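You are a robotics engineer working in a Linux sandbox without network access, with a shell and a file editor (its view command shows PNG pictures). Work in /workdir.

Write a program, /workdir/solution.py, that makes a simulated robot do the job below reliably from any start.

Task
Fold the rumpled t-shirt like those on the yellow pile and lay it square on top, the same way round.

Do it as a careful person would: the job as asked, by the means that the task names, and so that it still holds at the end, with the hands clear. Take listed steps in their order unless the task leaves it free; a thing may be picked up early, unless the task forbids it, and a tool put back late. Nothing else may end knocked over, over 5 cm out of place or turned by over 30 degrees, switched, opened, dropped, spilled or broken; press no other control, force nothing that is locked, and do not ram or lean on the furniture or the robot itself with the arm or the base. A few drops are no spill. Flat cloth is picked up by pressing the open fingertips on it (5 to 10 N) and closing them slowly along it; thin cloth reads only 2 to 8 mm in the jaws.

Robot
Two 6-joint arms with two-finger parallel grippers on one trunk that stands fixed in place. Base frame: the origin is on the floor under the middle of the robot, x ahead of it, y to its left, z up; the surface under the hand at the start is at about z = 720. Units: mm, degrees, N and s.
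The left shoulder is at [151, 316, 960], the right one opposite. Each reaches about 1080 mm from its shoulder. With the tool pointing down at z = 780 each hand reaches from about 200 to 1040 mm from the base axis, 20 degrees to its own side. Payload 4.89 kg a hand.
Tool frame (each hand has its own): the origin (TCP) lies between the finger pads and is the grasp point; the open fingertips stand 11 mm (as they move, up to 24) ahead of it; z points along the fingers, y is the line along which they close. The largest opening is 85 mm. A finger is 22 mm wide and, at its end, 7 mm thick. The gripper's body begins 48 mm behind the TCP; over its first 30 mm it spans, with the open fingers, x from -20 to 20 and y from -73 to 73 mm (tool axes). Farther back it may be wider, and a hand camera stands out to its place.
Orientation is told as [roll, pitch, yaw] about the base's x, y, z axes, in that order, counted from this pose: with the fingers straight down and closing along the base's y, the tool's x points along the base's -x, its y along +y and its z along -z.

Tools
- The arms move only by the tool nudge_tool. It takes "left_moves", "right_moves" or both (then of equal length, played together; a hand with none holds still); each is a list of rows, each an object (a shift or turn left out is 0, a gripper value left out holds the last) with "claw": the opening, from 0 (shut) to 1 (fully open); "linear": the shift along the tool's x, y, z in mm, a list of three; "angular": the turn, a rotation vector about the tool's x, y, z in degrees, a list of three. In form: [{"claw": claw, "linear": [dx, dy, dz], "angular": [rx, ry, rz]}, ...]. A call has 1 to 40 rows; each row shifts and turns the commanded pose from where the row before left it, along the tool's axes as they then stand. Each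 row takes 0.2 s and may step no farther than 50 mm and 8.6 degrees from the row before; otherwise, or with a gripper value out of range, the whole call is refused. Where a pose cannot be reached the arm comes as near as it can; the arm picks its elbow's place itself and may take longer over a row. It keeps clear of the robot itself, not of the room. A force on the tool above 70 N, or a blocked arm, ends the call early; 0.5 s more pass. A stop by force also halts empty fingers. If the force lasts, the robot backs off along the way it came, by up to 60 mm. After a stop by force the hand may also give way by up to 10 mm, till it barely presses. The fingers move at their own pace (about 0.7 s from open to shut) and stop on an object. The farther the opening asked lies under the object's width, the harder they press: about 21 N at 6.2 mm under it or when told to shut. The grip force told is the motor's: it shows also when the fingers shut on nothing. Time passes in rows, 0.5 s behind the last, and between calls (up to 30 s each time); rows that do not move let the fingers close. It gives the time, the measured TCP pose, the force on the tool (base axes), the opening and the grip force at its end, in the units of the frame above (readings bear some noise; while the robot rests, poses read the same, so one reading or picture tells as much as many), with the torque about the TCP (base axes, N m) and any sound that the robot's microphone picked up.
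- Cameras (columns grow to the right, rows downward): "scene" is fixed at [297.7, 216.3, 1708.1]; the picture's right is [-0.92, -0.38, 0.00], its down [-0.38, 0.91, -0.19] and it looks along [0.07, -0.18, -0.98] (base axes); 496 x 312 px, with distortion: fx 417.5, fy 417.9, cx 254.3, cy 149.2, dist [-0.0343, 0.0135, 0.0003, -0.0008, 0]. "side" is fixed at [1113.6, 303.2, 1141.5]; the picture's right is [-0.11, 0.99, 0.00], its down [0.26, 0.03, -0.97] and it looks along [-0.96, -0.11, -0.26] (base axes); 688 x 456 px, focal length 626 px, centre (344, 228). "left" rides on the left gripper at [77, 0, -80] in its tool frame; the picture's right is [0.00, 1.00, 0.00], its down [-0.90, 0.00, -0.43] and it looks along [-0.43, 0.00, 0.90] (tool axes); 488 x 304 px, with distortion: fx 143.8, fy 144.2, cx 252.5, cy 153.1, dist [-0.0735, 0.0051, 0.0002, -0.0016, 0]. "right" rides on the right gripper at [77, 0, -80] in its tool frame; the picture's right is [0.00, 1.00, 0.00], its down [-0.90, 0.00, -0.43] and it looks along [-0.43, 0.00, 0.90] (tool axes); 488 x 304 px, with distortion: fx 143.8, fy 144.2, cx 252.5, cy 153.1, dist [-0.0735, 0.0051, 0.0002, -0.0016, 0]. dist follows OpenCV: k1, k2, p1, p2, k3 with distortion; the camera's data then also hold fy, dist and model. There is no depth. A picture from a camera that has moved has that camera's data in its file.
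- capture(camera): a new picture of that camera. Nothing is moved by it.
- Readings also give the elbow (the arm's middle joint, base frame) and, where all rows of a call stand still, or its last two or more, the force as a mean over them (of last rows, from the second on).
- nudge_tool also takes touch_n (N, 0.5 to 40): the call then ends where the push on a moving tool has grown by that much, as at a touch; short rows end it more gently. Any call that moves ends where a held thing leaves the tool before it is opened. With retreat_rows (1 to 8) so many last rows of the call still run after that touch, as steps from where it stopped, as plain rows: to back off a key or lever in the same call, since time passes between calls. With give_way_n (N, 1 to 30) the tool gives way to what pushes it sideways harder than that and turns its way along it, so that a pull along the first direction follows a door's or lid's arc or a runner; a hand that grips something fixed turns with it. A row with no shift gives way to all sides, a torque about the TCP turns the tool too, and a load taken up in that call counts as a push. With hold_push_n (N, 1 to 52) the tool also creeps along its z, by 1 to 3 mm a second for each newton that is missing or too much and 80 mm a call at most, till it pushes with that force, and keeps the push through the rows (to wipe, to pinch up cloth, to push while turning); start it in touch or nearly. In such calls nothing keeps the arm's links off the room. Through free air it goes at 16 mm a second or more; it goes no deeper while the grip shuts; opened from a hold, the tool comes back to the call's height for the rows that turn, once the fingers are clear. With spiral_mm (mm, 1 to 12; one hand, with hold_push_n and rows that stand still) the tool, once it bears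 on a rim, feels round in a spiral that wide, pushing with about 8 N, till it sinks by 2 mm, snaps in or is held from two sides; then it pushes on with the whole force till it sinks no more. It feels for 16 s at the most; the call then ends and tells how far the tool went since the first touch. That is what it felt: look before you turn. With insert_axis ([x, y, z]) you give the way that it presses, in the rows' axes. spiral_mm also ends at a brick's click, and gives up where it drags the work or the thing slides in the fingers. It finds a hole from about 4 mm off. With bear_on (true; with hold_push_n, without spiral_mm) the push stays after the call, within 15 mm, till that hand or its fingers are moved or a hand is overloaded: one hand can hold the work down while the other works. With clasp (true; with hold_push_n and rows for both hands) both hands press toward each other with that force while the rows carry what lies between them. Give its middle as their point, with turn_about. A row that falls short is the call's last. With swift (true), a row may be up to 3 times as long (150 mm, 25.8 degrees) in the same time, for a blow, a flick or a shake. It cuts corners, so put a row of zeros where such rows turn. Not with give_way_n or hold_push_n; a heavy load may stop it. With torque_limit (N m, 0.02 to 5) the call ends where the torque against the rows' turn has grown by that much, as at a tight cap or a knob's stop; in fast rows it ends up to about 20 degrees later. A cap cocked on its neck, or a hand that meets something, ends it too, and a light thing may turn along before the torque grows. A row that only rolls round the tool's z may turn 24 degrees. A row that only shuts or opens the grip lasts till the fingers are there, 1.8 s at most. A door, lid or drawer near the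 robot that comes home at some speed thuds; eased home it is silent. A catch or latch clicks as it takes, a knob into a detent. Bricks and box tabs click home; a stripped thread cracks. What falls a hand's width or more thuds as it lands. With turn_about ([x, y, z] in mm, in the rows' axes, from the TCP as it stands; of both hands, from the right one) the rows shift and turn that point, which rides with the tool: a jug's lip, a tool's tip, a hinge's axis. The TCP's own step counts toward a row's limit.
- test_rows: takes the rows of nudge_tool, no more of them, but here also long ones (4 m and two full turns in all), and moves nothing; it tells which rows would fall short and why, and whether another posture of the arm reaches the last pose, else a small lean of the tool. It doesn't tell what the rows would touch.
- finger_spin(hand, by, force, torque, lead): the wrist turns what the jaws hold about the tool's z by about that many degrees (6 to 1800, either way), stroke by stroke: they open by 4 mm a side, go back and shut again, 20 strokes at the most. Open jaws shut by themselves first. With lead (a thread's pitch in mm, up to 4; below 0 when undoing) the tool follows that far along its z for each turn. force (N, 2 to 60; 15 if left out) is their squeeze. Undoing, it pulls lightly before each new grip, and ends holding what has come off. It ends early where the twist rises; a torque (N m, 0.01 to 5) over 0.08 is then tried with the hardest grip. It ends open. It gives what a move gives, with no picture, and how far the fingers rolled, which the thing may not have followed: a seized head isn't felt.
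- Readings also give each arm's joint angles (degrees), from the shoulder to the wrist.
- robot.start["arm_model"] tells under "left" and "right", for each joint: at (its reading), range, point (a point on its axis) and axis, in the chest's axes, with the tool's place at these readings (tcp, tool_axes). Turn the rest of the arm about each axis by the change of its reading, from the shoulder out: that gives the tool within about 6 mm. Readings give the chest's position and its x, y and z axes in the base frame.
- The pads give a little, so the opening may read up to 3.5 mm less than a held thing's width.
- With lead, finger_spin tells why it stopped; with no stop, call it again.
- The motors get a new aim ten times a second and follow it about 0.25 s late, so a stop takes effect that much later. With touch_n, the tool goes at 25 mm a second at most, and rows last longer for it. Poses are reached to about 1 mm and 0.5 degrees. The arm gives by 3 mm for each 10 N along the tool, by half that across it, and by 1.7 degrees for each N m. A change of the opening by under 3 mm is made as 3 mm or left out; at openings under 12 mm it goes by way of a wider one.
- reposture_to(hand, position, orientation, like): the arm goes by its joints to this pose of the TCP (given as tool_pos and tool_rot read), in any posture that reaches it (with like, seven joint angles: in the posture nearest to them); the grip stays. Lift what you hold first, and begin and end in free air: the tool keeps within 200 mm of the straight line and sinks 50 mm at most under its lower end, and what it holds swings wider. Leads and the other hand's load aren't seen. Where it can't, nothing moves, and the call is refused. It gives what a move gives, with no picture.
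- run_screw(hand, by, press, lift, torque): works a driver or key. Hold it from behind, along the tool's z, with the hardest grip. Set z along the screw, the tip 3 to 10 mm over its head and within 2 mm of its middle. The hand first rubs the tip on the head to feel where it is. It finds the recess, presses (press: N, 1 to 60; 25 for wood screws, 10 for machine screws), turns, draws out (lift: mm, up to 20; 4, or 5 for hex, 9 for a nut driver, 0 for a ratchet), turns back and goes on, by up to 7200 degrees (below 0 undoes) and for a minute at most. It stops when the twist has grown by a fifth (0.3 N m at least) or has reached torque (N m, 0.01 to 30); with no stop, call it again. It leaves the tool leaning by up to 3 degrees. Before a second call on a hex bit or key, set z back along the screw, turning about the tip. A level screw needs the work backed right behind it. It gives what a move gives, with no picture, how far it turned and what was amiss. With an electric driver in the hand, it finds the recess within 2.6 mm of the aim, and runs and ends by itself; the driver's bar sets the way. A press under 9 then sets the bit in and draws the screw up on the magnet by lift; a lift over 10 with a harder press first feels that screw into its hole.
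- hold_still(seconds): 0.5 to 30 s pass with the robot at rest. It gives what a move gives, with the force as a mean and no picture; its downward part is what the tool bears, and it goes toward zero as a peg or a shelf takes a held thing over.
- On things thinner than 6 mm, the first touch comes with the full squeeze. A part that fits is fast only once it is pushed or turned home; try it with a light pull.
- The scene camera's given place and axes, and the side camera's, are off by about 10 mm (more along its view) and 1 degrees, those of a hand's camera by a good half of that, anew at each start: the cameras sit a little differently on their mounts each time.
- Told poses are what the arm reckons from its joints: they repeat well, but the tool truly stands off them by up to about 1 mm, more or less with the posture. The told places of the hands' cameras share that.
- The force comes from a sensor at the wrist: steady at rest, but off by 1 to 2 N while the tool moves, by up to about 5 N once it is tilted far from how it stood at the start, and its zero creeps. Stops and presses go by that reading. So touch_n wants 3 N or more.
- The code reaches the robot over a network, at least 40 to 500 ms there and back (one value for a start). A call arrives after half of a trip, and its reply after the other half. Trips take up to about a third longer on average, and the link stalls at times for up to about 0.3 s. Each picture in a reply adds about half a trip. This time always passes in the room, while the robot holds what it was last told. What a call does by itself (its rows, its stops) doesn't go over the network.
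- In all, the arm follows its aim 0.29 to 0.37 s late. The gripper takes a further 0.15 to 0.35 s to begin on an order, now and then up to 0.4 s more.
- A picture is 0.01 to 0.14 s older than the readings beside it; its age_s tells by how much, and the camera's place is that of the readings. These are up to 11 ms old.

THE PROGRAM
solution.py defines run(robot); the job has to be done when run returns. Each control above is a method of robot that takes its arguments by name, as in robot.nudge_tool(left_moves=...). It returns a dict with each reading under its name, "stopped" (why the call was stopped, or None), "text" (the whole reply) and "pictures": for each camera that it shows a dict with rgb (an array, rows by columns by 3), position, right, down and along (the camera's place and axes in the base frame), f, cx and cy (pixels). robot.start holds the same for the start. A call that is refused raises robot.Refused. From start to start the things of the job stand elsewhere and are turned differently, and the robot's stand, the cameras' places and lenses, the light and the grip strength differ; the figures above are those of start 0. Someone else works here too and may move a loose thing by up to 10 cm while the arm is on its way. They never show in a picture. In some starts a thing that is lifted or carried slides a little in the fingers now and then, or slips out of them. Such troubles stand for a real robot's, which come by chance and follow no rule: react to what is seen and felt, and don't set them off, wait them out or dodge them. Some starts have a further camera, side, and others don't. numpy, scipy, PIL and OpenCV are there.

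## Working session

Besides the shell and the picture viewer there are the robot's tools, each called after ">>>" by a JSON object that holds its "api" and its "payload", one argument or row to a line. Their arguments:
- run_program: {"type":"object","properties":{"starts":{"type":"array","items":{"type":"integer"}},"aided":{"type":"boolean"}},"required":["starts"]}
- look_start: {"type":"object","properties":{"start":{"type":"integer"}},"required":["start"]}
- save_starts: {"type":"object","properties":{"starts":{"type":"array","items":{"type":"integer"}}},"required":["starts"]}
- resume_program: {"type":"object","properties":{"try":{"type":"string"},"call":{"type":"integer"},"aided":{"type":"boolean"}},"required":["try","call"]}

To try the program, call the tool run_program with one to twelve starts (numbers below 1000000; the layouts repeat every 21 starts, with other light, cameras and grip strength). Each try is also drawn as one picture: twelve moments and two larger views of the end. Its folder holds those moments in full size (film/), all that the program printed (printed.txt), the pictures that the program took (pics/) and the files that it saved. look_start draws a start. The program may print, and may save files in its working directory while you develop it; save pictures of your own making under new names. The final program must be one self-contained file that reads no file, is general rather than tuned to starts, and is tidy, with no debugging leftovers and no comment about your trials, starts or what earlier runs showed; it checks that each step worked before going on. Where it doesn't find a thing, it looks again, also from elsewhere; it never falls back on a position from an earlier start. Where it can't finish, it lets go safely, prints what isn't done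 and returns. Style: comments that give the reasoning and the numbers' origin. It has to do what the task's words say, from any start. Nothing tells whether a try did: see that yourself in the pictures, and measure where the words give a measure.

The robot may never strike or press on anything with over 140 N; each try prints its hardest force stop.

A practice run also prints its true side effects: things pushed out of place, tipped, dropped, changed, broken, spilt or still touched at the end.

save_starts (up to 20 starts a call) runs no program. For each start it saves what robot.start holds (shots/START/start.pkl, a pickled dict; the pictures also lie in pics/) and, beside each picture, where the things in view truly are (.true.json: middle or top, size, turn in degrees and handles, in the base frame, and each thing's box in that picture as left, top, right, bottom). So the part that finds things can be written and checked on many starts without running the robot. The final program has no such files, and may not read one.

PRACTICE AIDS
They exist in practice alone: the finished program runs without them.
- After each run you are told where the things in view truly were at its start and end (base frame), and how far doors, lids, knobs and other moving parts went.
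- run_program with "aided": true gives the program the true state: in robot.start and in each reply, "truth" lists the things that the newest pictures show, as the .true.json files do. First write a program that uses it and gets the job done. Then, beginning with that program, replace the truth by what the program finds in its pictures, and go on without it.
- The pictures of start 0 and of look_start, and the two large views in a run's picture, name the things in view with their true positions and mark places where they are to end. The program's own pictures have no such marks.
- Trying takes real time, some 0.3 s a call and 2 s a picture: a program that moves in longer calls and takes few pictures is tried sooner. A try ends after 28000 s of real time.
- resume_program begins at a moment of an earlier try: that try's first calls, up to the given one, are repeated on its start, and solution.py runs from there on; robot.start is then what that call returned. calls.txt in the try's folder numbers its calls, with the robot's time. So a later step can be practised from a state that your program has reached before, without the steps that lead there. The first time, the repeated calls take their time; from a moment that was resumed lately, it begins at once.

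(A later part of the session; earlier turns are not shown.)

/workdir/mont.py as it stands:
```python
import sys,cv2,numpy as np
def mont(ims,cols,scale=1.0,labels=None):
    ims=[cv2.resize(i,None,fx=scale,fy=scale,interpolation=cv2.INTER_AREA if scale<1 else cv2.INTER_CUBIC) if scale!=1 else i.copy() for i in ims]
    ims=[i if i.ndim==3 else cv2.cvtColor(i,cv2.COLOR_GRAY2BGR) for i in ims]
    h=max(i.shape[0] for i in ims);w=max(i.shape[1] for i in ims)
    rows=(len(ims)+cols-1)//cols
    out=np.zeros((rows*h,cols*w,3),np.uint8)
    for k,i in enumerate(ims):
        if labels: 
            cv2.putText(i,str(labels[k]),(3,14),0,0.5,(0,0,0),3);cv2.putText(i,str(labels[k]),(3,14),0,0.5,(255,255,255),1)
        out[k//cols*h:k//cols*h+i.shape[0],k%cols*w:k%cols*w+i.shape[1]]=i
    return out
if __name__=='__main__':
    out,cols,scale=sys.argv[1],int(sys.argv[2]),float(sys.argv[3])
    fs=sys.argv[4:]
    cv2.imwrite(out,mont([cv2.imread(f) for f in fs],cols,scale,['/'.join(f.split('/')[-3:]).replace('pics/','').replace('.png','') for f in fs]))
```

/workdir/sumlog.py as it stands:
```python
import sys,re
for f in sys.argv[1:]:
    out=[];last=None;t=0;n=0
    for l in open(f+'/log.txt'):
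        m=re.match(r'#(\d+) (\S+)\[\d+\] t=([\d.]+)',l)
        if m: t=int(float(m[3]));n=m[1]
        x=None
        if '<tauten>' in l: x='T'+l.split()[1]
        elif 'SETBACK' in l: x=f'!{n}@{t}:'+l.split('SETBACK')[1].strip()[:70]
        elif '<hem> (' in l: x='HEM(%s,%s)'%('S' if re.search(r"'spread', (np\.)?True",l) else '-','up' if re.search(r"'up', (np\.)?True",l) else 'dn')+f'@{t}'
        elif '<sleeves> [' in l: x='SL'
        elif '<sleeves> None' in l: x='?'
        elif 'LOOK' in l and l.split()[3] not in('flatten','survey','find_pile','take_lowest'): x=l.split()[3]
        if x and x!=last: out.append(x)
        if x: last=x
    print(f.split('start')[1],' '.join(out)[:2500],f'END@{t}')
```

```bash
cd /workdir; grep -n "" runs/021_start109/log.txt | sed -n '/fold_in_half/,+45p' | cut -c1-330 | head -80
```

```text
145:#101 LOOK left fold_in_half [[837,-37,729],[842,-80,733],[467,-34,733],[475,-96,737],[373,-80,722]] 0.5 756.0
146:  <box> [609,-85] 182.6 475 194 out 9 widths [180,196,196,194]
147:  <assign> (47, {'right': ('[836,-141,724]', 93, '[398,-161,730]'), 'left': ('[831,-6,724]', -87, '[390,-26,730]')})
148:#102 pinch.travel.move[14] t=311.7 w=2191  l:[830,-6,847][0,0,-87] o28.4 F[0,0,0] r:[835,-142,846][0,0,92] o28.1 F[0,0,0]
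149:#103 take.pinch.move[3] t=313.2 w=2198  l:[832,-6,749][0,0,-87] o28.4 F[-1,0,2] r:[836,-141,749][0,0,93] o28.1 F[0,0,1]
150:#104 fold.take.pinch[6] t=321.1 w=2262  l:[831,-7,748][0,0,-87] o6.4 F[-1,1,6] r:[836,-140,748][0,0,93] o7.2 F[2,0,8]
151:#105 fold_in_half.fold.move[20] t=325.9 w=2301  l:[390,-26,752][0,0,-87] o4.1 F[0,0,7] r:[398,-160,753][0,0,92] o3.5 F[2,0,5]
152:#106 release.let_go.move[6] t=330.2 w=2331  l:[360,-27,821][0,0,-87] o24.1 F[0,0,-1] r:[368,-161,822][0,0,93] o24.4 F[0,0,0]
153:#107 view_over.travel.move[34] t=337.9 w=2336  l:[380,261,1086][0,0,0] o85.3 F[0,0,0] r:[947,-123,978][4,19,-149] o84.7 F[2,-1,1]
154:#108 LOOK right check_pile [[355,-55,722],[359,-107,729],[461,-32,732],[467,-98,737],[369,-78,722]] 0.26 755.0
155:  <box> [1076,-78] 81.4 231 210 out 4 widths [195,207,212,214]
156:  <check_pile> ('[1076,-78]', np.float64(81.4), 231, 210, np.float64(776.0), '[-25,11]')
157:#109 slide_pile.travel.move[18] t=342.7 w=2340  l:[382,261,1084][0,0,0] o85.3 F[0,0,0] r:[985,-64,916][1,-32,-9] o84.7 F[3,-2,2]
158:#110 reach_pile.slide_pile.move[5] t=344.5 w=2341  r:[1014,-68,798][1,-32,-9] o85.3 F[2,-2,4]
159:#111 reach_pile.slide_pile.move[40] t=353.3 w=2362  r:[829,40,791][0,-31,-36] o85.5 F[12,-12,30]
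160:#112 reach_pile.slide_pile.move[12] t=356.5 w=2371  r:[773,100,790][0,-31,-45] o85.5 F[8,-12,31]
161:#113 reach_pile.slide_pile.move[4] t=358.1 w=2375  r:[718,142,911][0,-29,-45] o84.7 F[1,-2,1]
162:#114 view_over.travel.move[18] t=362.7 w=2380  l:[698,112,980][-4,20,142] o85.3 F[1,0,-1] r:[379,-440,1083][0,0,0] o84.7 F[0,0,-1]
163:#115 LOOK left check_pile [[355,-55,722],[359,-107,729],[461,-32,732],[467,-98,737],[369,-78,722]] 0.26 755.0
164:  <box> [817,56] 45.4 231 209 out 4 widths [194,205,210,213]
165:  <check_pile> ('[817,56]', np.float64(45.4), 231, 209, np.float64(776.0), '[-25,11]')
166:#116 view_over.travel.move[18] t=367.6 w=2384  l:[379,261,1083][0,-1,0] o85.3 F[0,0,0] r:[563,-90,958][0,10,0] o84.7 F[0,1,-1]
167:#117 LOOK right stack [[355,-55,722],[359,-107,729],[461,-32,732],[467,-98,737],[369,-78,722]] 0.26 755.0
168:  <box> [477,-84] 181.7 231 197 out 11 widths [204,200,196,192]
169:  <assign> (51, {'left': ('[569,-3,727]', -88, '[760,112,906]'), 'right': ('[574,-163,727]', 92, '[875,0,906]')})
170:#118 pinch.travel.move[12] t=371.6 w=2389  l:[568,-2,848][0,0,-88] o40.3 F[0,0,0] r:[573,-163,850][0,0,92] o39.7 F[0,0,-1]
171:#119 take.pinch.move[3] t=373.0 w=2397  l:[569,-2,752][0,0,-88] o40.9 F[0,0,3] r:[574,-163,752][0,0,92] o40.0 F[1,0,2]
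172:#120 stack.take.pinch[8] t=375.7 w=2442 stopped in row 4 (right hand): the held thing left the tool; l:[570,-3,754][0,0,-88] o18.0 F[-2,0,4] r:[573,-163,752][0,0,92] o28.1 F[-1,0,4]
173:#121 release.let_go.move[3] t=378.4 w=2468  l:[569,-3,822][0,0,-88] o40.9 F[0,0,-1] r:[574,-163,819][0,0,92] o40.3 F[0,0,-1]
174:  <pinch> SETBACK stopped in row 4 (right hand): the held thing left the tool; the commanded pose is now the measured one
175:  <take> SETBACK stopped in row 4 (right hand): the held thing left the tool; the commanded pose is now the measured one
176:  <stack> SETBACK stopped in row 4 (right hand): the held thing left the tool; the commanded pose is now the measured one
177:#122 work.recover[1] t=380.1 w=2469  l:[569,-3,822][0,0,-88] o43.5 F[0,0,0] r:[574,-163,820][0,0,92] o43.2 F[0,0,-1]
178:#123 recover.back_off.move[2] t=381.4 w=2470  l:[569,-3,874][0,0,-88] o43.5 F[-1,0,0] r:[572,-163,872][0,0,92] o43.2 F[0,0,0]
179:#124 view_over.travel.move[14] t=385.2 w=2472  l:[380,261,1083][0,0,0] o84.7 F[0,0,0] r:[544,-83,1137][0,10,0] o85.3 F[0,0,-2]
180:#125 LOOK right attempt [[360,-48,724],[362,-104,729],[464,-31,732],[469,-97,737],[371,-75,722]] 0.26 754.0
181:#126 view_over.travel.move[18] t=390.1 w=2481  l:[715,106,979][-5,19,142] o84.7 F[1,1,-1] r:[379,-441,1083][0,0,0] o85.3 F[0,0,0]
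182:#127 LOOK left pile_outline [[360,-48,724],[362,-104,729],[464,-31,732],[469,-97,737],[371,-75,722]] 0.26 754.0
183:  <box> [812,58] 44.8 214 194 out 2 widths [180,190,194,197]
184:#128 slide_pile.travel.move[18] t=394.9 w=2486  l:[380,263,1083][0,0,0] o84.7 F[0,0,0] r:[692,178,858][0,-30,-45] o85.3 F[0,-3,1]
185:#129 return_pile.slide_pile.move[5] t=396.7 w=2487  r:[713,159,739][0,-30,-45] o85.3 F[1,-2,1]
186:#130 return_pile.slide_pile.move[40] t=405.6 w=2506  r:[890,-21,741][0,-30,-19] o86.7 F[-1,0,6]
187:#131 return_pile.slide_pile.move[13] t=409.1 w=2513  r:[966,-60,742][0,-30,-9] o86.7 F[0,-2,6]
188:#132 return_pile.slide_pile.move[4] t=410.7 w=2515  r:[918,-52,868][0,-30,-9] o85.3 F[2,-2,2]
189:#133 view_over.travel.move[20] t=415.5 w=2519  l:[380,262,1084][0,0,0] o85.3 F[0,0,0] r:[948,-121,978][4,20,-149] o85.3 F[2,-2,1]
190:#134 LOOK right pile_outline [[360,-48,724],[362,-104,729],[464,-31,732],[469,-97,737],[371,-75,722]] 0.26 754.0
324:#219 LOOK right fold_in_half [[825,-10,752],[814,-79,733],[511,-101,729],[512,-24,735],[382,-71,722]] 0.5 760.0
325:  <box> [611,-74] 179.6 461 205 out 13 widths [192,204,201,186]
326:  <assign> (57, {'right': ('[821,-135,724]', 90, '[413,-132,730]'), 'left': ('[835,9,724]', -90, '[400,12,730]')})
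327:#220 pinch.travel.move[13] t=703.2 w=4171  l:[834,8,844][0,0,-91] o28.4 F[-1,0,1] r:[820,-137,847][0,0,90] o28.4 F[0,0,0]
328:#221 take.pinch.move[3] t=704.6 w=4175  l:[836,9,750][0,0,-90] o28.7 F[-1,1,7] r:[821,-135,750][0,0,90] o28.4 F[-1,0,4]
329:#222 fold.take.pinch[6] t=712.4 w=4225  l:[835,9,751][0,0,-90] o6.7 F[-1,0,6] r:[822,-135,751][0,0,90] o5.2 F[-2,-1,7]
330:#223 fold_in_half.fold.move[20] t=717.3 w=4256  l:[400,11,754][0,0,-90] o3.2 F[0,0,3] r:[413,-132,753][0,0,90] o2.3 F[1,0,3]
331:#224 release.let_go.move[6] t=720.0 w=4271  l:[370,12,823][0,0,-90] o24.4 F[-1,0,0] r:[382,-133,823][0,0,90] o24.4 F[0,0,-1]
332:#225 view_over.travel.move[33] t=727.4 w=4275  l:[380,263,1082][0,0,0] o85.3 F[0,0,0] r:[946,-118,977][4,19,-148] o85.3 F[2,-2,2]
333:#226 LOOK right check_pile [[376,-5,725],[419,-79,738],[514,-97,729],[514,-24,730],[389,-69,722]] 0.27 774.0
334:  <box> [1082,-73] 74.4 231 210 out 4 widths [195,206,212,214]
335:  <check_pile> ('[1082,-73]', np.float64(74.4), 231, 210, np.float64(776.0), '[-25,11]')
336:#227 slide_pile.travel.move[17] t=732.0 w=4279  l:[380,261,1084][0,0,0] o85.3 F[0,0,0] r:[991,-50,916][6,-36,-19] o85.3 F[2,-3,2]
337:#228 reach_pile.slide_pile.move[5] t=733.8 w=4281  r:[1019,-57,798][6,-37,-18] o85.5 F[2,-2,7]
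338:#229 reach_pile.slide_pile.move[40] t=742.6 w=4299  r:[838,65,791][0,-31,-38] o86.1 F[11,-12,31]
339:#230 reach_pile.slide_pile.move[12] t=745.8 w=4305  r:[781,126,790][0,-31,-45] o86.1 F[10,-13,30]
340:#231 reach_pile.slide_pile.move[4] t=747.4 w=4307  r:[724,168,912][2,-29,-46] o85.3 F[0,-3,1]
341:#232 view_over.travel.move[19] t=752.0 w=4310  l:[702,132,979][-5,20,143] o85.3 F[0,1,0] r:[378,-440,1081][1,0,0] o85.3 F[-1,0,-1]
342:#233 LOOK left check_pile [[376,-5,725],[419,-79,738],[514,-97,729],[514,-24,730],[389,-69,722]] 0.27 774.0
343:  <box> [824,85] 45.0 232 209 out 3 widths [193,204,210,213]
344:  <check_pile> ('[824,85]', np.float64(45.0), 232, 209, np.float64(776.0), '[-25,11]')
345:#234 view_over.travel.move[19] t=757.1 w=4314  l:[379,261,1084][0,0,0] o85.3 F[-1,0,0] r:[566,-75,954][0,10,0] o85.3 F[-1,0,-1]
346:#235 LOOK right stack [[376,-5,725],[419,-79,738],[514,-97,729],[514,-24,730],[389,-69,722]] 0.27 774.0
347:  <box> [499,-71] 175.7 216 220 out 20 widths [216,220,221,216]
348:  <assign> (65, {'left': ('[593,13,727]', -94, '[763,146,906]'), 'right': ('[580,-159,727]', 86, '[886,24,906]')})
349:#236 pinch.travel.move[12] t=760.9 w=4317  l:[593,12,851][0,0,-94] o39.7 F[-1,1,0] r:[581,-159,851][0,0,86] o40.3 F[0,0,0]
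350:#237 take.pinch.move[3] t=762.4 w=4322  l:[594,13,752][0,0,-94] o40.0 F[-1,0,3] r:[580,-160,754][0,0,86] o40.9 F[0,0,5]
351:#238 stack.take.pinch[8] t=771.5 w=4409  l:[594,13,752][0,0,-94] o7.5 F[-2,1,7] r:[580,-160,756][0,0,86] o7.5 F[0,1,7]
352:#239 insist.stack.move[25] t=777.6 w=4474  l:[863,245,1016][0,0,-45] o6.7 F[0,0,0] r:[970,115,1007][-45,9,129] o4.9 F[4,-1,3]
353:#240 insist.stack.move[17] t=781.8 w=4524  l:[712,95,822][0,0,-45] o6.7 F[-1,0,3] r:[834,-27,821][0,0,135] o4.9 F[0,0,2]
354:#241 stack.let_go.move[6] t=784.5 w=4547  l:[764,146,928][0,0,-45] o23.5 F[0,0,0] r:[880,21,928][-13,4,134] o23.5 F[2,0,0]
355:#242 view_over.travel.move[25] t=790.4 w=4551  l:[714,244,979][-4,19,152] o85.3 F[1,0,-1] r:[381,-440,1083][0,0,0] o85.3 F[0,0,-1]
356:#243 LOOK left fault_on_pile [[816,254,764],[958,100,790],[890,72,795],[804,146,803],[916,184,775]] 0.33 821.0
357:#244 view_over.travel.move[3] t=792.0 w=4554  l:[720,131,979][-4,20,143] o85.3 F[1,1,-1] r:[380,-440,1084][0,0,0] o85.3 F[0,0,-1]
```

```bash
cd /workdir; grep -h "held thing left" runs/01[5-9]*/log.txt runs/02*/log.txt | grep '^#' | awk '{print $2}' | sed 's/\[.*//' | sort | uniq -c; python3 v.py tmp/a.png 6 0.62 o runs/021_start155/look_*take_trailing_end*.pkl; ls runs/021_start155/look_*take_trailing_end*.pkl | wc -l
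```

```text
      3 flatten.stretch_out.move
      3 lay_by_hem.relay.move
      1 relay.tauten.move
      2 release.let_go.move
      2 stack.take.pinch
      1 stretch_out.lay.move
      6 stretch_out.tauten.move
      1 stretch_out.trail.move
      1 take_tip.take.pinch
25
```

View /workdir/tmp/a.png

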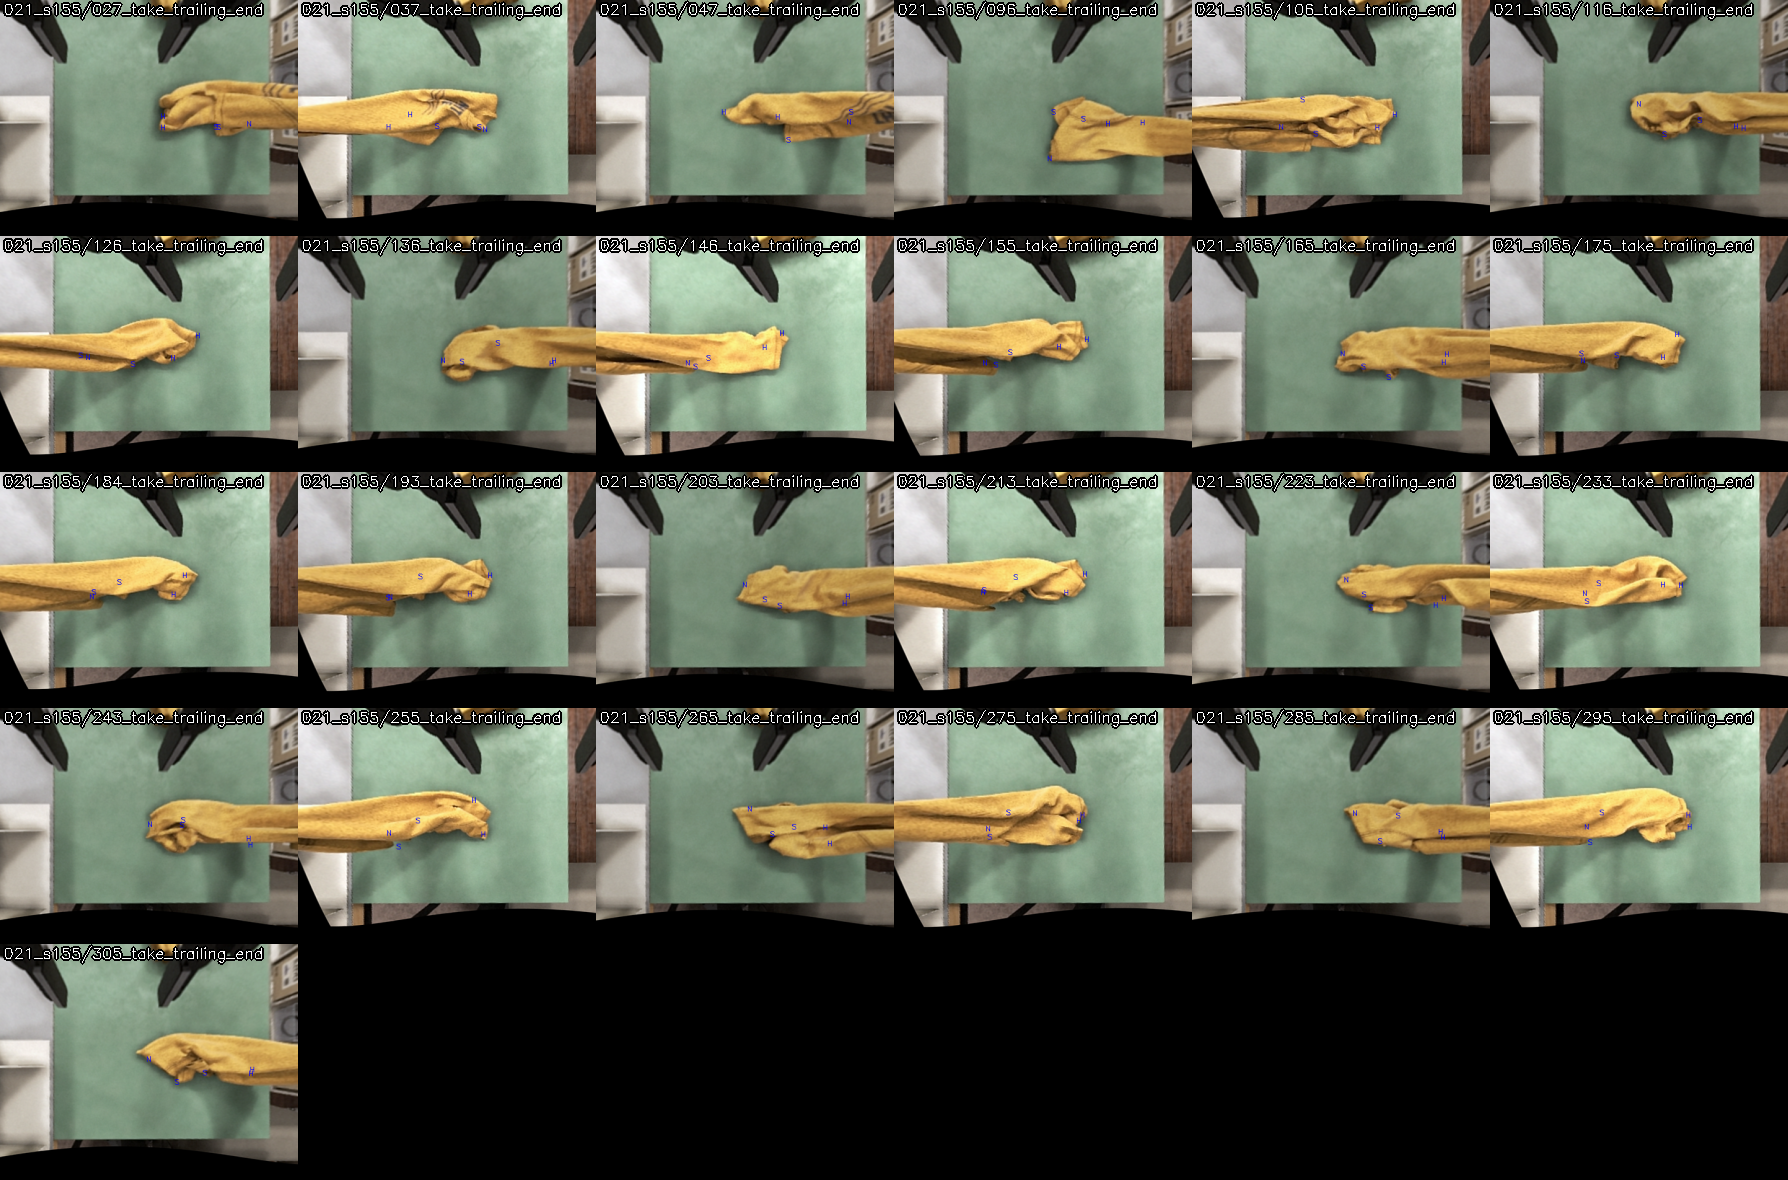

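```bash
cd /workdir; ls -d runs/* | sed 's/_start.*//' | uniq -c | tr '\n' ' '; echo; for d in runs/00[89]_* runs/01[0-9]_* runs/021_*; do if [ -f $d/log.txt ] && grep -q tauten $d/log.txt; then echo -n "${d#runs/} "; python3 sumlog.py $d | sed 's/take_trailing_end //g; s/stopped in row [0-9]* //g; s/: the held thing left the tool; the comman*//g; s/TSETBACK ![0-9]*@[0-9]*:[^T]*//g' | cut -d' ' -f2- | cut -c1-300; fi; done
```

```text
      1 runs/002       1 runs/004       3 runs/005      12 runs/006      12 runs/007      12 runs/008      12 runs/009       1 runs/010       1 runs/011       1 runs/012       1 runs/013       1 runs/014       2 runs/015      12 runs/016       2 runs/017       2 runs/018      12 runs/019       2 runs/020      12 runs/021 
008_start0 ? T465 T587 SL !47@125:(right hand) TSETBACK T602 SL !65@189:(left hand) TSETBACK T551 T568 HEM(-,up)@265 T348 HEM(-,up)@297 T342 HEM(S,dn)@331 T355 HEM(S,dn)@366 fold_up !145@466:(left hand): the arm was blocked (arm near the other end oblique END@476
008_start1 ? T446 T472 T514 T570 SL T527 HEM(-,up)@213 T349 HEM(S,up)@244 T362 !92@271:(right hand): the arm was blocked; the commanded pos ? T515 T586 SL T538 HEM(-,up)@389 T344 HEM(S,dn)@419 fold_up end oblique END@528
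008_start13 ? T459 T454 end oblique END@478
008_start14 ? T446 T584 SL T543 HEM(-,up)@134 T352 HEM(S,up)@165 T350 !70@194:(right hand): the force on the tool passed its limit  ? !75@205:(right hand): the force on the tool passed its limit  ? T485 T537 T577 SL T552 HEM(-,up)@360 T347 HEM(S,up)@393 T347 end oblique END@431
008_start19 ? T475 T599 SL T535 HEM(-,up)@282 T351 HEM(S,up)@313 T344 HEM(S,dn)@346 T348 HEM(S,dn)@380 fold_up !136@429:a pinch took no cloth end oblique END@437
008_start2 ? T485 T565 T583 !48@120:(right hand): the force on the tool passed its limit SL T505 HEM(-,dn)@157 !65@175:out of reach !66@178:out of reach !67@179:out of reach !68@182:out of reach !69@183:out of reach !70@186:out of reach !71@187:out of reach !72@190:out of reach !73@191:out of reach !74@194:out
008_start3 ? T410 T507 T540 T546 T553 T592 SL T520 HEM(-,up)@293 T341 HEM(-,up)@326 T340 HEM(S,dn)@363 T347 HEM(S,dn)@398 fold_up !161@487:out of reach end oblique END@498
008_start5 ? T435 T581 SL T538 HEM(-,up)@139 T341 HEM(S,up)@167 T362 HEM(S,dn)@201 T342 HEM(S,dn)@240 fold_up end oblique END@338
008_start6 ? T385 end oblique END@426
008_start7 ? T472 T591 SL T534 HEM(-,up)@137 T348 HEM(S,dn)@168 fold_up end oblique END@275
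008_start9 ? T405 T463 T500 T541 T539 T594 SL T535 HEM(-,up)@245 T345 HEM(S,up)@281 T347 HEM(S,dn)@316 T361 HEM(-,dn)@355 T349 HEM(S,dn)@386 fold_up end oblique END@498
009_start63 ? T507 T533 HEM(-,dn)@102 T345 HEM(S,up)@131 T346 HEM(S,dn)@159 fold_side fold_in_half check_pile stack fault_on_pile oblique !105@275:a pinch took no cloth !109@282:a pinch took no cloth !113@291:a pinch took no cloth END@291
009_start66 ? T398 !38@93:the cloth has left a hand T456 T564 SL T524 HEM(-,dn)@191 T351 HEM(S,up)@226 T346 HEM(S,dn)@259 fold_side !103@299:(right hand) ? T423 T468 T456 T537 SL T424 !162@486:the shirt is not spread out END@493
009_start69 ? T440 T529 ? T564 SL T525 HEM(-,up)@171 T346 HEM(-,dn)@201 T351 HEM(S,dn)@230 fold_side fold_in_half check_pile stack fault_on_pile oblique END@343
009_start73 ? T461 T554 ? T522 T565 ? T541 SL T524 HEM(-,dn)@282 T352 HEM(S,up)@317 T346 HEM(S,dn)@348 fold_side fold_in_half !137@406:a pinch took no cloth fold_in_half check_pile stack fault_on_pile oblique END@480
009_start74 ? T426 T500 T523 T521 T533 HEM(-,up)@180 T346 HEM(S,dn)@209 fold_side fold_in_half check_pile stack fault_on_pile oblique END@310
009_start75 ? T411 T489 T545 ? T468 T559 ? T512 T535 HEM(-,up)@313 T351 HEM(S,up)@344 T346 HEM(-,up)@374 T352 !137@403:the shirt is not spread out END@410
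009_start76 ? T475 T564 SL T515 HEM(-,dn)@134 T345 HEM(S,up)@162 T348 HEM(S,dn)@195 fold_side fold_in_half check_pile stack fault_on_pile oblique END@301
009_start78 ? T386 T510 T563 ? T539 ? T512 T564 SL T525 HEM(-,dn)@335 T341 HEM(S,up)@371 T342 !125@401:the shirt is not spread out END@408
009_start79 ? !28@64:(left hand) T471 T562 SL T524 HEM(-,up)@205 T344 HEM(S,dn)@230 fold_side fold_in_half check_pile stack fault_on_pile oblique END@353
009_start80 ? T425 !39@108:the cloth has left a hand T542 HEM(-,dn)@149 T339 HEM(S,up)@185 T344 HEM(S,dn)@220 fold_side fold_in_half check_pile stack fault_on_pile oblique END@351
009_start81 ? T442 T542 SL T523 HEM(-,dn)@135 T348 HEM(S,up)@166 T345 HEM(S,dn)@194 fold_side fold_in_half check_pile stack fault_on_pile oblique END@309
009_start83 ? T399 T496 T526 SL T479 SL T475 SL !83@241:(left hand): the force on the tool passed its limit a SL !91@262:(left hand): the force on the tool passed its limit a SL !99@284:(left hand): the force on the tool passed its limit  SL T478 SL T479 SL T495 ? !142@413:the shirt is not spread out END@421
016_start100 ? T515 T566 SL T523 HEM(-,up)@156 ? T347 HEM(-,dn)@189 ? T347 HEM(-,dn)@220 ? T345 HEM(-,dn)@257 ? T342 HEM(-,dn)@292 ? T346 HEM(-,dn)@326 ? T343 HEM(-,dn)@362 ? T518 T512 T547 SL T553 SL T524 HEM(-,up)@595 ? !179@615:the cloth has left a hand 
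016_start103 ? T422 T505 T540 ? T557 SL T468 SL T511 !106@328:the cloth has left a hand T561 ? T564 SL !143@456:(left hand) T548 ? T564 !178@572:(right hand) T564 SL T486 !202@648:the shirt is not spread out END@655
016_start104 ? T383 T470 T507 T537 SL T464 ? T496 T454 T433 T496 T516 T544 SL T478 HEM(-,up)@501 ? T348 HEM(S,dn)@535 ? fold_side fold_in_half check_pile stack fault_on_pile scan END@663
016_start84 ? T492 T540 HEM(-,dn)@98 ? T352 HEM(S,up)@127 ? T353 HEM(S,dn)@154 ? fold_side fold_in_half check_pile stack fault_on_pile scan END@260
016_start85 ? T442 T564 SL T524 HEM(-,up)@143 ? T351 HEM(-,dn)@174 ? T340 HEM(S,dn)@210 ? fold_side fold_in_half check_pile stack fault_on_pile scan END@323
016_start86 ? T485 T564 SL T523 HEM(-,up)@138 ? T351 HEM(S,dn)@164 ? fold_side fold_in_half check_pile stack fault_on_pile scan END@278
016_start87 ? T423 !38@107:the cloth has left a hand T452 T436 T553 SL T448 HEM(-,up)@256 ? T353 HEM(S,up)@287 ? T346 HEM(S,up)@324 ? T349 HEM(-,dn)@355 ? T352 HEM(-,dn)@391 ? T349 HEM(-,dn)@425 ? T343 HEM(-,dn)@459 ? T472 T440 T550 SL !185@604:the cloth has left a hand 
016_start89 ? !22@46:(left hand) ? !37@88:(right hand) T505 !55@157:(left hand) T564 SL T524 HEM(-,dn)@231 ? T354 HEM(S,up)@264 ? T353 HEM(S,dn)@294 ? fold_side fold_in_half check_pile stack fault_on_pile scan END@422
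016_start91 ? T467 T535 SL T441 SL T401 T545 HEM(-,up)@242 ? !87@258:(left hand) T564 SL T525 HEM(-,up)@328 ? T354 HEM(S,dn)@356 ? fold_side fold_in_half check_pile stack fault_on_pile scan END@475
016_start93 ? !28@61:(left hand) T501 T543 ? T561 ? T561 HEM(-,up)@234 ? T353 HEM(S,dn)@269 ? fold_side fold_in_half check_pile stack fault_on_pile scan END@388
016_start97 ? T471 T489 !48@133:(left hand) T523 T531 ? T563 SL T443 SL T513 T564 ? T552 HEM(-,dn)@423 ? !149@439:(right hand): the held thing left the tool; the comm T551 SL T523 HEM(-,dn)@513 ? T348 HEM(S,up)@547 ? T351 HEM(S,dn)@582 ? fold_side fold_in_half check_pile stack fault_on_pile scan END@694
016_start98 ? T420 !31@77:(right hand) ? T565 SL T524 HEM(-,dn)@175 ? T347 HEM(S,up)@208 ? T344 HEM(S,dn)@245 ? fold_side fold_in_half check_pile stack fault_on_pile scan END@374
019_start105 ? T491 T531 HEM(-,dn)@105 T354 HEM(S,up)@134 T353 HEM(S,dn)@163 fold_side fold_in_half check_pile stack fault_on_pile scan END@279
019_start108 ? T427 T438 T482 T525 T564 SL T525 HEM(-,dn)@241 T346 HEM(S,up)@271 T345 HEM(S,dn)@302 fold_side fold_in_half check_pile stack fault_on_pile scan END@407
019_start110 ? T457 T516 T497 T514 T485 T482 !81@230:no two far ends found T565 SL T523 HEM(-,up)@304 T346 HEM(S,dn)@330 fold_side fold_in_half check_pile stack fault_on_pile scan END@437
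019_start117 ? T449 T530 HEM(-,dn)@113 T351 HEM(S,up)@142 T353 HEM(S,dn)@174 fold_side fold_in_half check_pile stack fault_on_pile scan END@288
019_start121 ? T426 T528 SL T521 HEM(-,up)@140 T348 HEM(S,dn)@165 fold_side fold_in_half check_pile stack fault_on_pile scan END@283
019_start122 ? T457 T505 T544 HEM(-,dn)@154 T345 HEM(S,up)@193 T350 HEM(S,dn)@224 fold_side fold_in_half check_pile stack fault_on_pile scan END@349
019_start124 ? T453 T470 T506 T547 ? T564 SL T525 HEM(-,dn)@276 T347 HEM(S,up)@314 T351 HEM(S,dn)@353 fold_side fold_in_half check_pile stack fault_on_pile scan END@481
019_start125 ? T416 T497 T479 T496 T564 SL T524 HEM(-,dn)@248 T352 HEM(S,dn)@285 T350 HEM(S,dn)@316 fold_side fold_in_half check_pile stack fault_on_pile scan END@432
021_start106 ? T409 T521 T554 SL T525 HEM(-,up)@192 T345 HEM(S,dn)@220 fold_side fold_in_half check_pile stack fault_on_pile pile_outline T383 T518 T539 T284 T286 T296 T548 ? T527 HEM(-,dn)@686 T346 HEM(S,up)@722 T352 HEM(S,dn)@758 fold_side fold_in_half check_pile stack fault_on_pile scan END@891
021_start107 ? T438 T490 T474 T560 SL T514 HEM(-,up)@216 T352 HEM(S,dn)@243 fold_side fold_in_half check_pile stack fault_on_pile scan END@358
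021_start109 ? T451 T551 SL T446 HEM(-,up)@154 T341 HEM(S,up)@185 T339 HEM(S,up)@221 T352 HEM(S,dn)@255 fold_side fold_in_half check_pile stack !121@378:(right hand) attempt pile_outline !146@463:(right hand) T564 SL T524 HEM(-,up)@533 !172@548:(right hand) T564 SL T524 HEM(-,up)@621 T352 HEM(S,dn)@650 fold_side
021_start111 ? T456 T564 SL T524 HEM(-,dn)@137 T348 HEM(S,up)@170 T341 HEM(S,dn)@202 fold_side fold_in_half check_pile stack fault_on_pile pile_outline T372 !129@391:the cloth has left a hand T492 T498 T507 T536 T353 HEM(-,dn)@562 T342 HEM(S,dn)@595 fold_side fold_in_half check_pile stack fault_on_pile scan END@
021_start112 ? T463 T503 T538 HEM(-,dn)@147 T349 HEM(S,up)@183 T344 HEM(S,dn)@212 fold_side fold_in_half check_pile stack fault_on_pile scan END@332
021_start113 ? T479 T452 !47@138:(left hand) T460 T481 T540 T330 T461 T456 T550 ? T532 T289 T436 T502 T551 T343 HEM(S,up)@655 T340 HEM(S,up)@691 T351 HEM(S,dn)@723 fold_side fold_in_half check_pile stack fault_on_pile pile_outline END@910
021_start115 ? T445 T540 HEM(-,up)@107 T350 HEM(S,up)@133 T342 HEM(S,up)@167 T351 HEM(S,dn)@195 fold_side fold_in_half check_pile stack fault_on_pile pile_outline T386 T563 T335 HEM(S,dn)@421 fold_side fold_in_half check_pile stack fault_on_pile scan END@522
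021_start118 ? T449 T483 T534 HEM(-,dn)@144 T340 HEM(S,up)@177 T350 HEM(S,dn)@210 fold_side fold_in_half !88@256:the sides are not folded to the pile's width T412 T477 T484 !126@370:(right hand) ? T524 T462 T526 T289 T316 HEM(S,dn)@571 fold_side !197@593:the first side is not folded straight T429 T495 T565 SL T5
021_start130 ? T516 T503 T522 T513 T511 T514 !81@220:no two far ends found T536 T341 HEM(-,dn)@299 T337 HEM(-,dn)@334 T347 HEM(-,dn)@367 T352 HEM(-,dn)@399 T350 HEM(-,dn)@430 T352 HEM(-,dn)@462 T345 HEM(-,dn)@496 !177@536:the cloth has left a hand T488 T533 SL T434 T328 HEM(-,up)@681 T344 HEM(-,up)@720 T347 HEM(
021_start134 ? T470 T480 T477 T474 T495 T538 T326 T310 HEM(S,up)@355 T305 HEM(S,up)@396 T315 HEM(S,dn)@428 fold_side fold_in_half check_pile stack fault_on_pile pile_outline END@594
021_start151 ? T476 T446 T455 T444 T445 T484 !81@248:no two far ends found T479 T492 T510 T552 T325 HEM(-,up)@423 T324 HEM(S,up)@460 T341 HEM(S,dn)@494 fold_side fold_in_half check_pile stack !193@609:(right hand) attempt pile_outline T330 T522 T554 SL T524 HEM(-,up)@808 T354 HEM(S,dn)@840 fold_side fold_in_half
021_start155 ? T464 T510 T541 SL T453 T310 T318 T456 T512 T522 T494 T500 !151@439:(right hand) T492 T498 !180@532:(right hand) T482 T490 T472 T465 T485 T486 !251@761:no two far ends found T485 T482 T479 T489 T509 T510 !313@943:no two far ends found END@957
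```

```bash
cd /workdir; grep -l swift dev/* src*/* runs/*/solution.py 2>/dev/null | head; grep -n swift dev/*.py | head; ls runs/021_start155 | grep -v look_ | head -20; ls runs/021_start155/film | head -3; python3 v.py tmp/a.png 6 0.8 z $(ls runs/021_start155/look_*flatten*.pkl runs/021_start134/look_*flatten*.pkl runs/021_start151/look_*flatten*.pkl runs/021_start113/look_*flatten*.pkl); ls runs/021_start{155,134,151,113}/look_*flatten*.pkl | wc -l
```

```text
calls.txt
film
film.png
log.txt
pics
printed.txt
solution.py
00_0s.png
01_36s.png
02_66s.png
40
```

View /workdir/tmp/a.png

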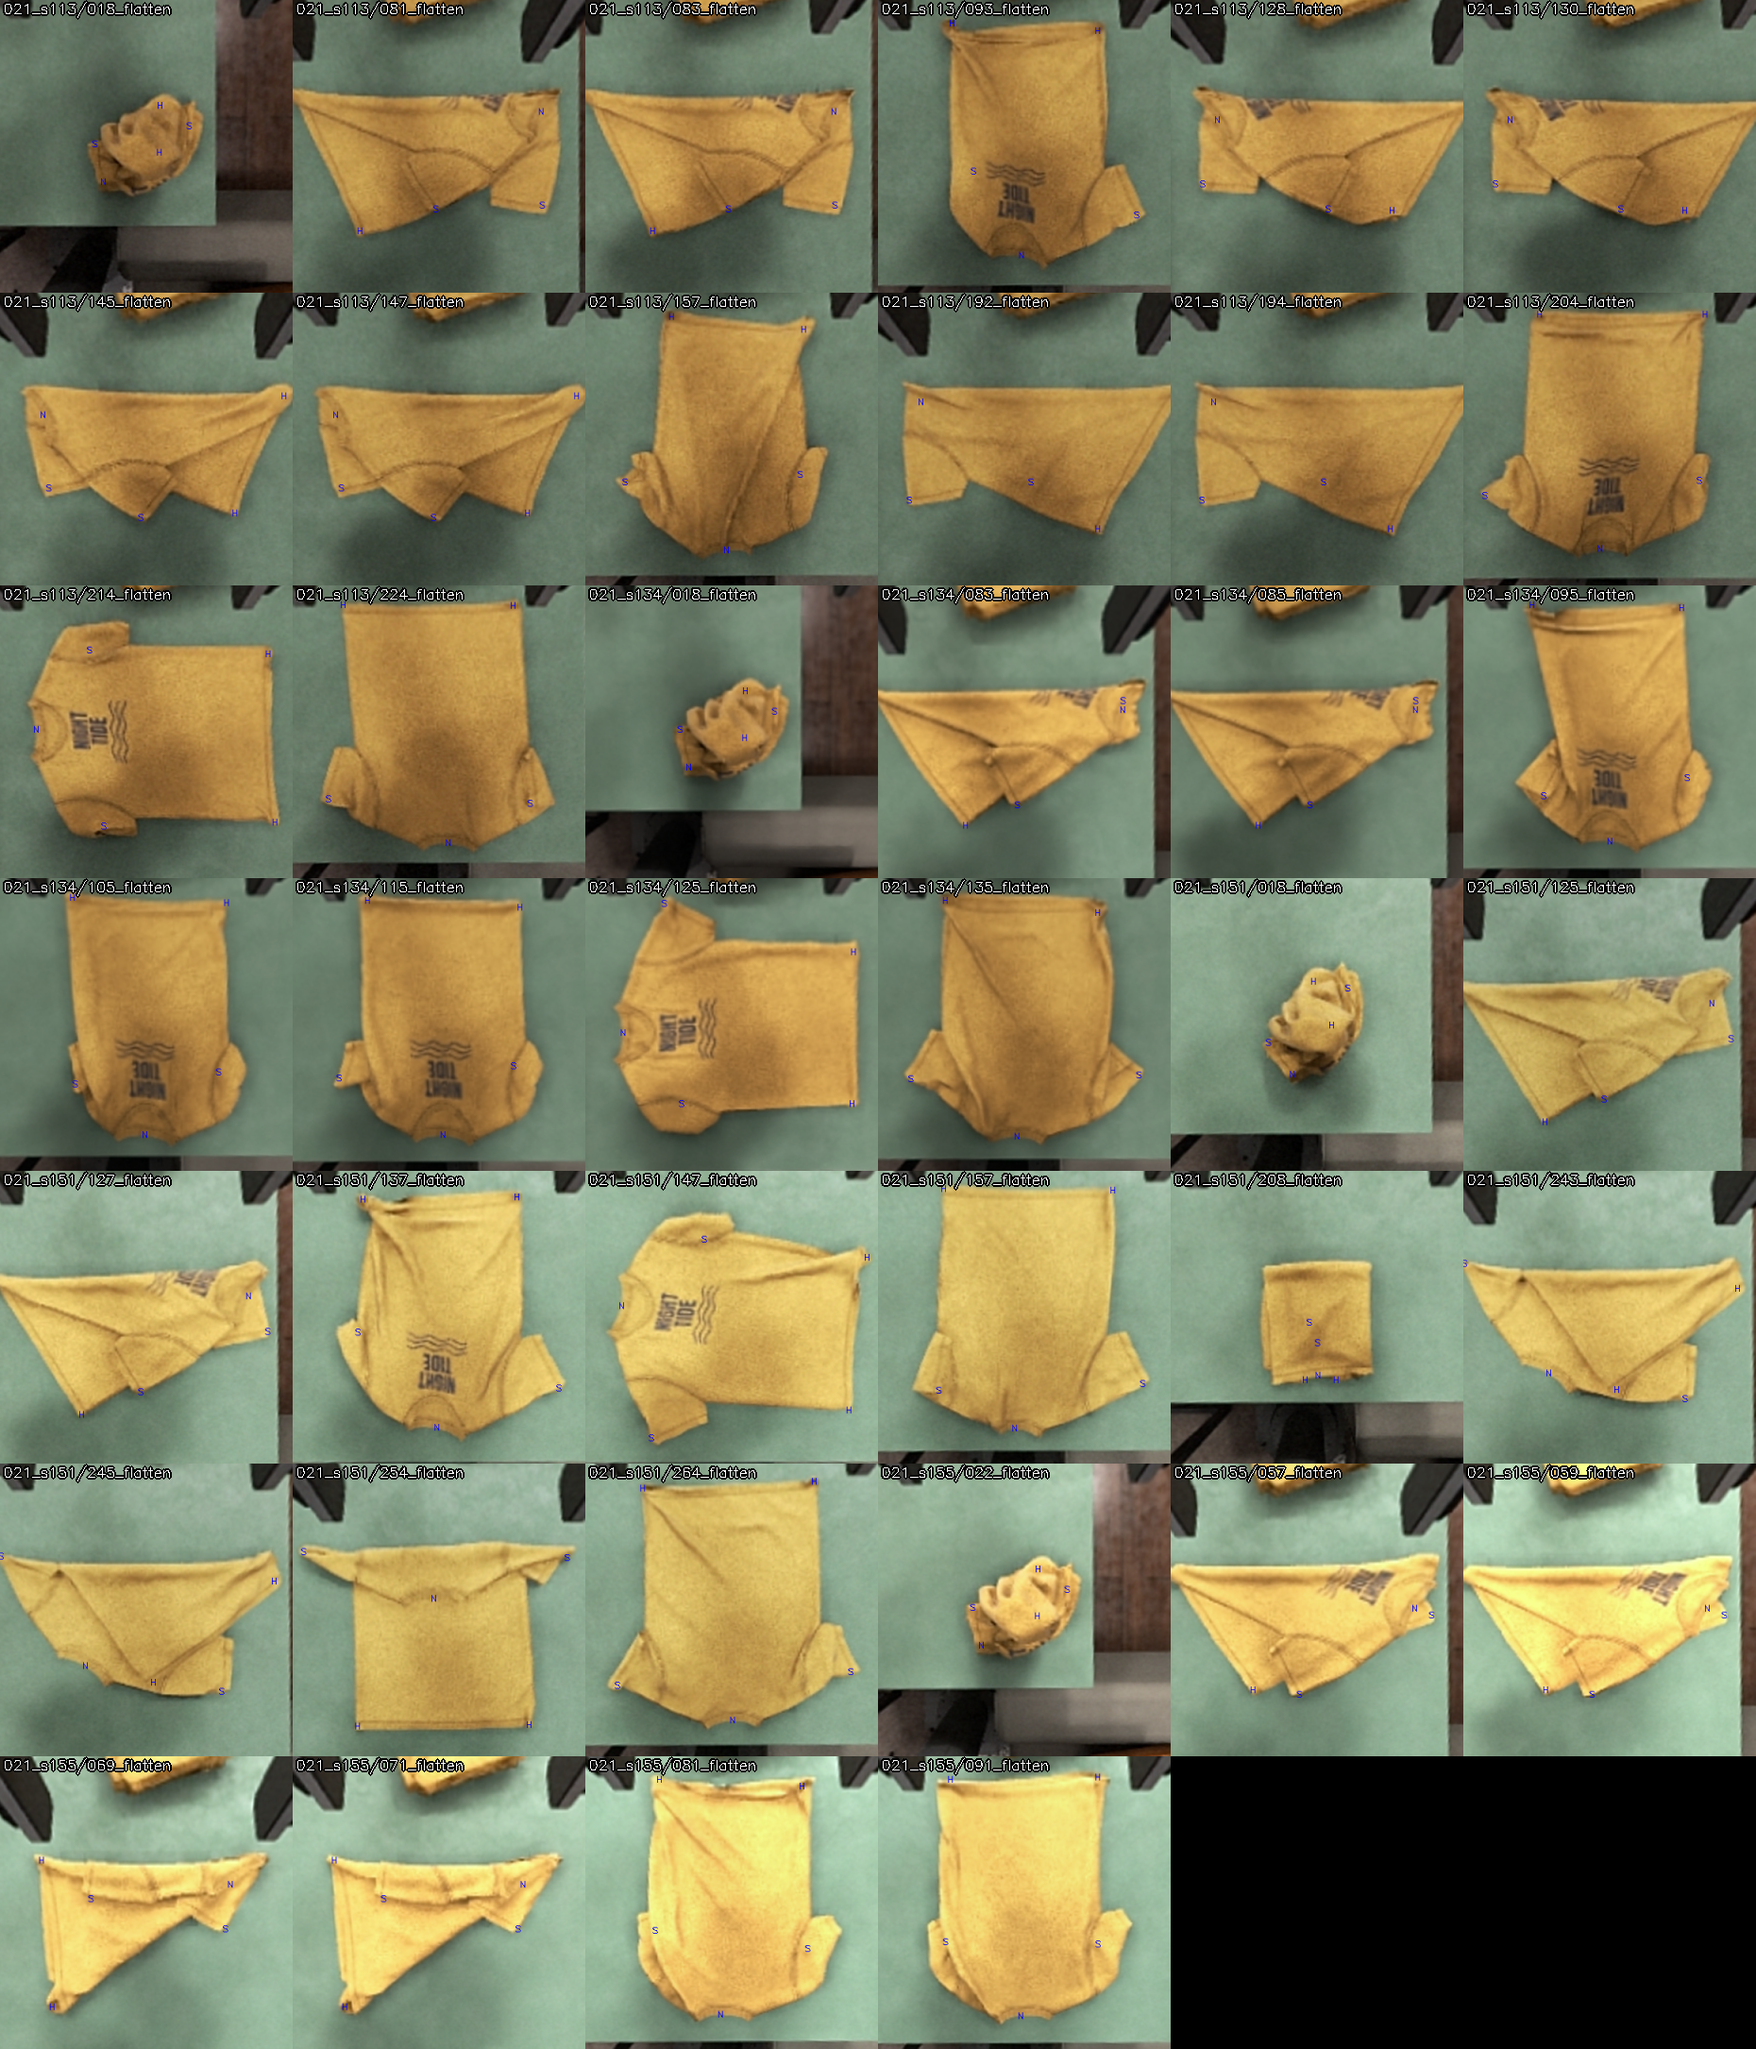

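```bash
cd /workdir; f=""; for s in 109 151 113 134; do f="$f $(ls runs/021_start$s/look_*{fold_side,fold_in_half,stack}*.pkl | sort | tail -4) $(ls runs/021_start$s/look_*fault_on_pile*.pkl | tail -1)"; done; python3 v.py tmp/a.png 5 0.95 z $f; for s in 151 113 134; do grep -n "" runs/021_start$s/log.txt | grep -E "side_edge|<box>|fold_side|fold_in_half.fold|fault_on_pile>" | grep -v "move\[" | tail -9 | cut -c1-250; echo; done
```

```text
378:  <side_edge> ([92.0, 99.0], 4)
387:  <box> [592,-67] -178.5 471 200 out 13 widths [188,200,202,202]
396:  <box> [1077,-68] 74.7 234 211 out 3 widths [195,206,212,214]
405:  <box> [800,93] 43.7 233 212 out 2 widths [196,207,213,214]
409:  <box> [478,-69] -176.8 225 204 out 14 widths [209,205,204,199]
421:  <fault_on_pile> ('the shirt does not lie square on the pile', 'h,agree,match,along,across,angle,collar,foot,left,right', [36.0, 0.93, 0.75, 16.63, -6.15, 6.0, 22.62, 1.32, 25.98, 16.33])
425:  <box> [806,94] 46.7 243 237 out 17 widths [217,231,244,238]
433:  <box> [1051,-58] 63.4 243 235 out 15 widths [215,229,243,235]
440:  <box> [1068,-64] 69.2 243 236 out 14 widths [213,231,244,237]

330:  <side_edge> ([95.0, 107.0], 2)
339:  <box> [589,-84] -177.0 477 198 out 19 widths [178,192,199,210]
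348:  <box> [994,-93] 103.3 232 211 out 5 widths [194,209,214,216]
357:  <box> [795,-32] 47.9 235 211 out 3 widths [193,208,213,213]
361:  <box> [468,-91] -175.0 237 205 out 8 widths [203,203,206,203]
373:  <fault_on_pile> (None, 'h,agree,match,along,across,angle,collar,foot,left,right', [32.0, 0.83, 0.71, 1.37, -6.72, 2.0, 2.48, 13.8, 19.39, 6.94])
377:  <box> [786,-38] 51.0 237 230 out 12 widths [214,221,233,236]
385:  <box> [971,-75] 95.9 241 231 out 9 widths [214,223,234,238]
392:  <box> [981,-76] 95.0 241 230 out 10 widths [212,222,233,239]

202:#144 LOOK right fold_side [[826,88,738],[800,-91,733],[476,-80,733],[470,161,729],[357,-50,722]] 0.72 753.0
203:  <side_edge> ([104.0, 108.0], 9)
212:  <box> [597,-73] 179.8 476 208 out 11 widths [184,205,212,202]
221:  <box> [993,-92] 103.9 231 211 out 3 widths [193,208,213,213]
229:  <box> [802,-35] 47.6 235 210 out 3 widths [192,207,211,213]
233:  <box> [475,-69] 181.1 231 212 out 7 widths [220,214,214,204]
245:  <fault_on_pile> ('the shirt does not lie square on the pile', 'h,agree,match,along,across,angle,collar,foot,left,right', [30.0, 0.87, 0.75, 16.84, 11.66, 6.0, 12.26, 2.3, 11.69, 16.45])
249:  <box> [809,-38] 48.4 242 228 out 10 widths [227,226,230,237]
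257:  <box> [977,-75] 93.4 243 229 out 11 widths [229,226,230,238]
```

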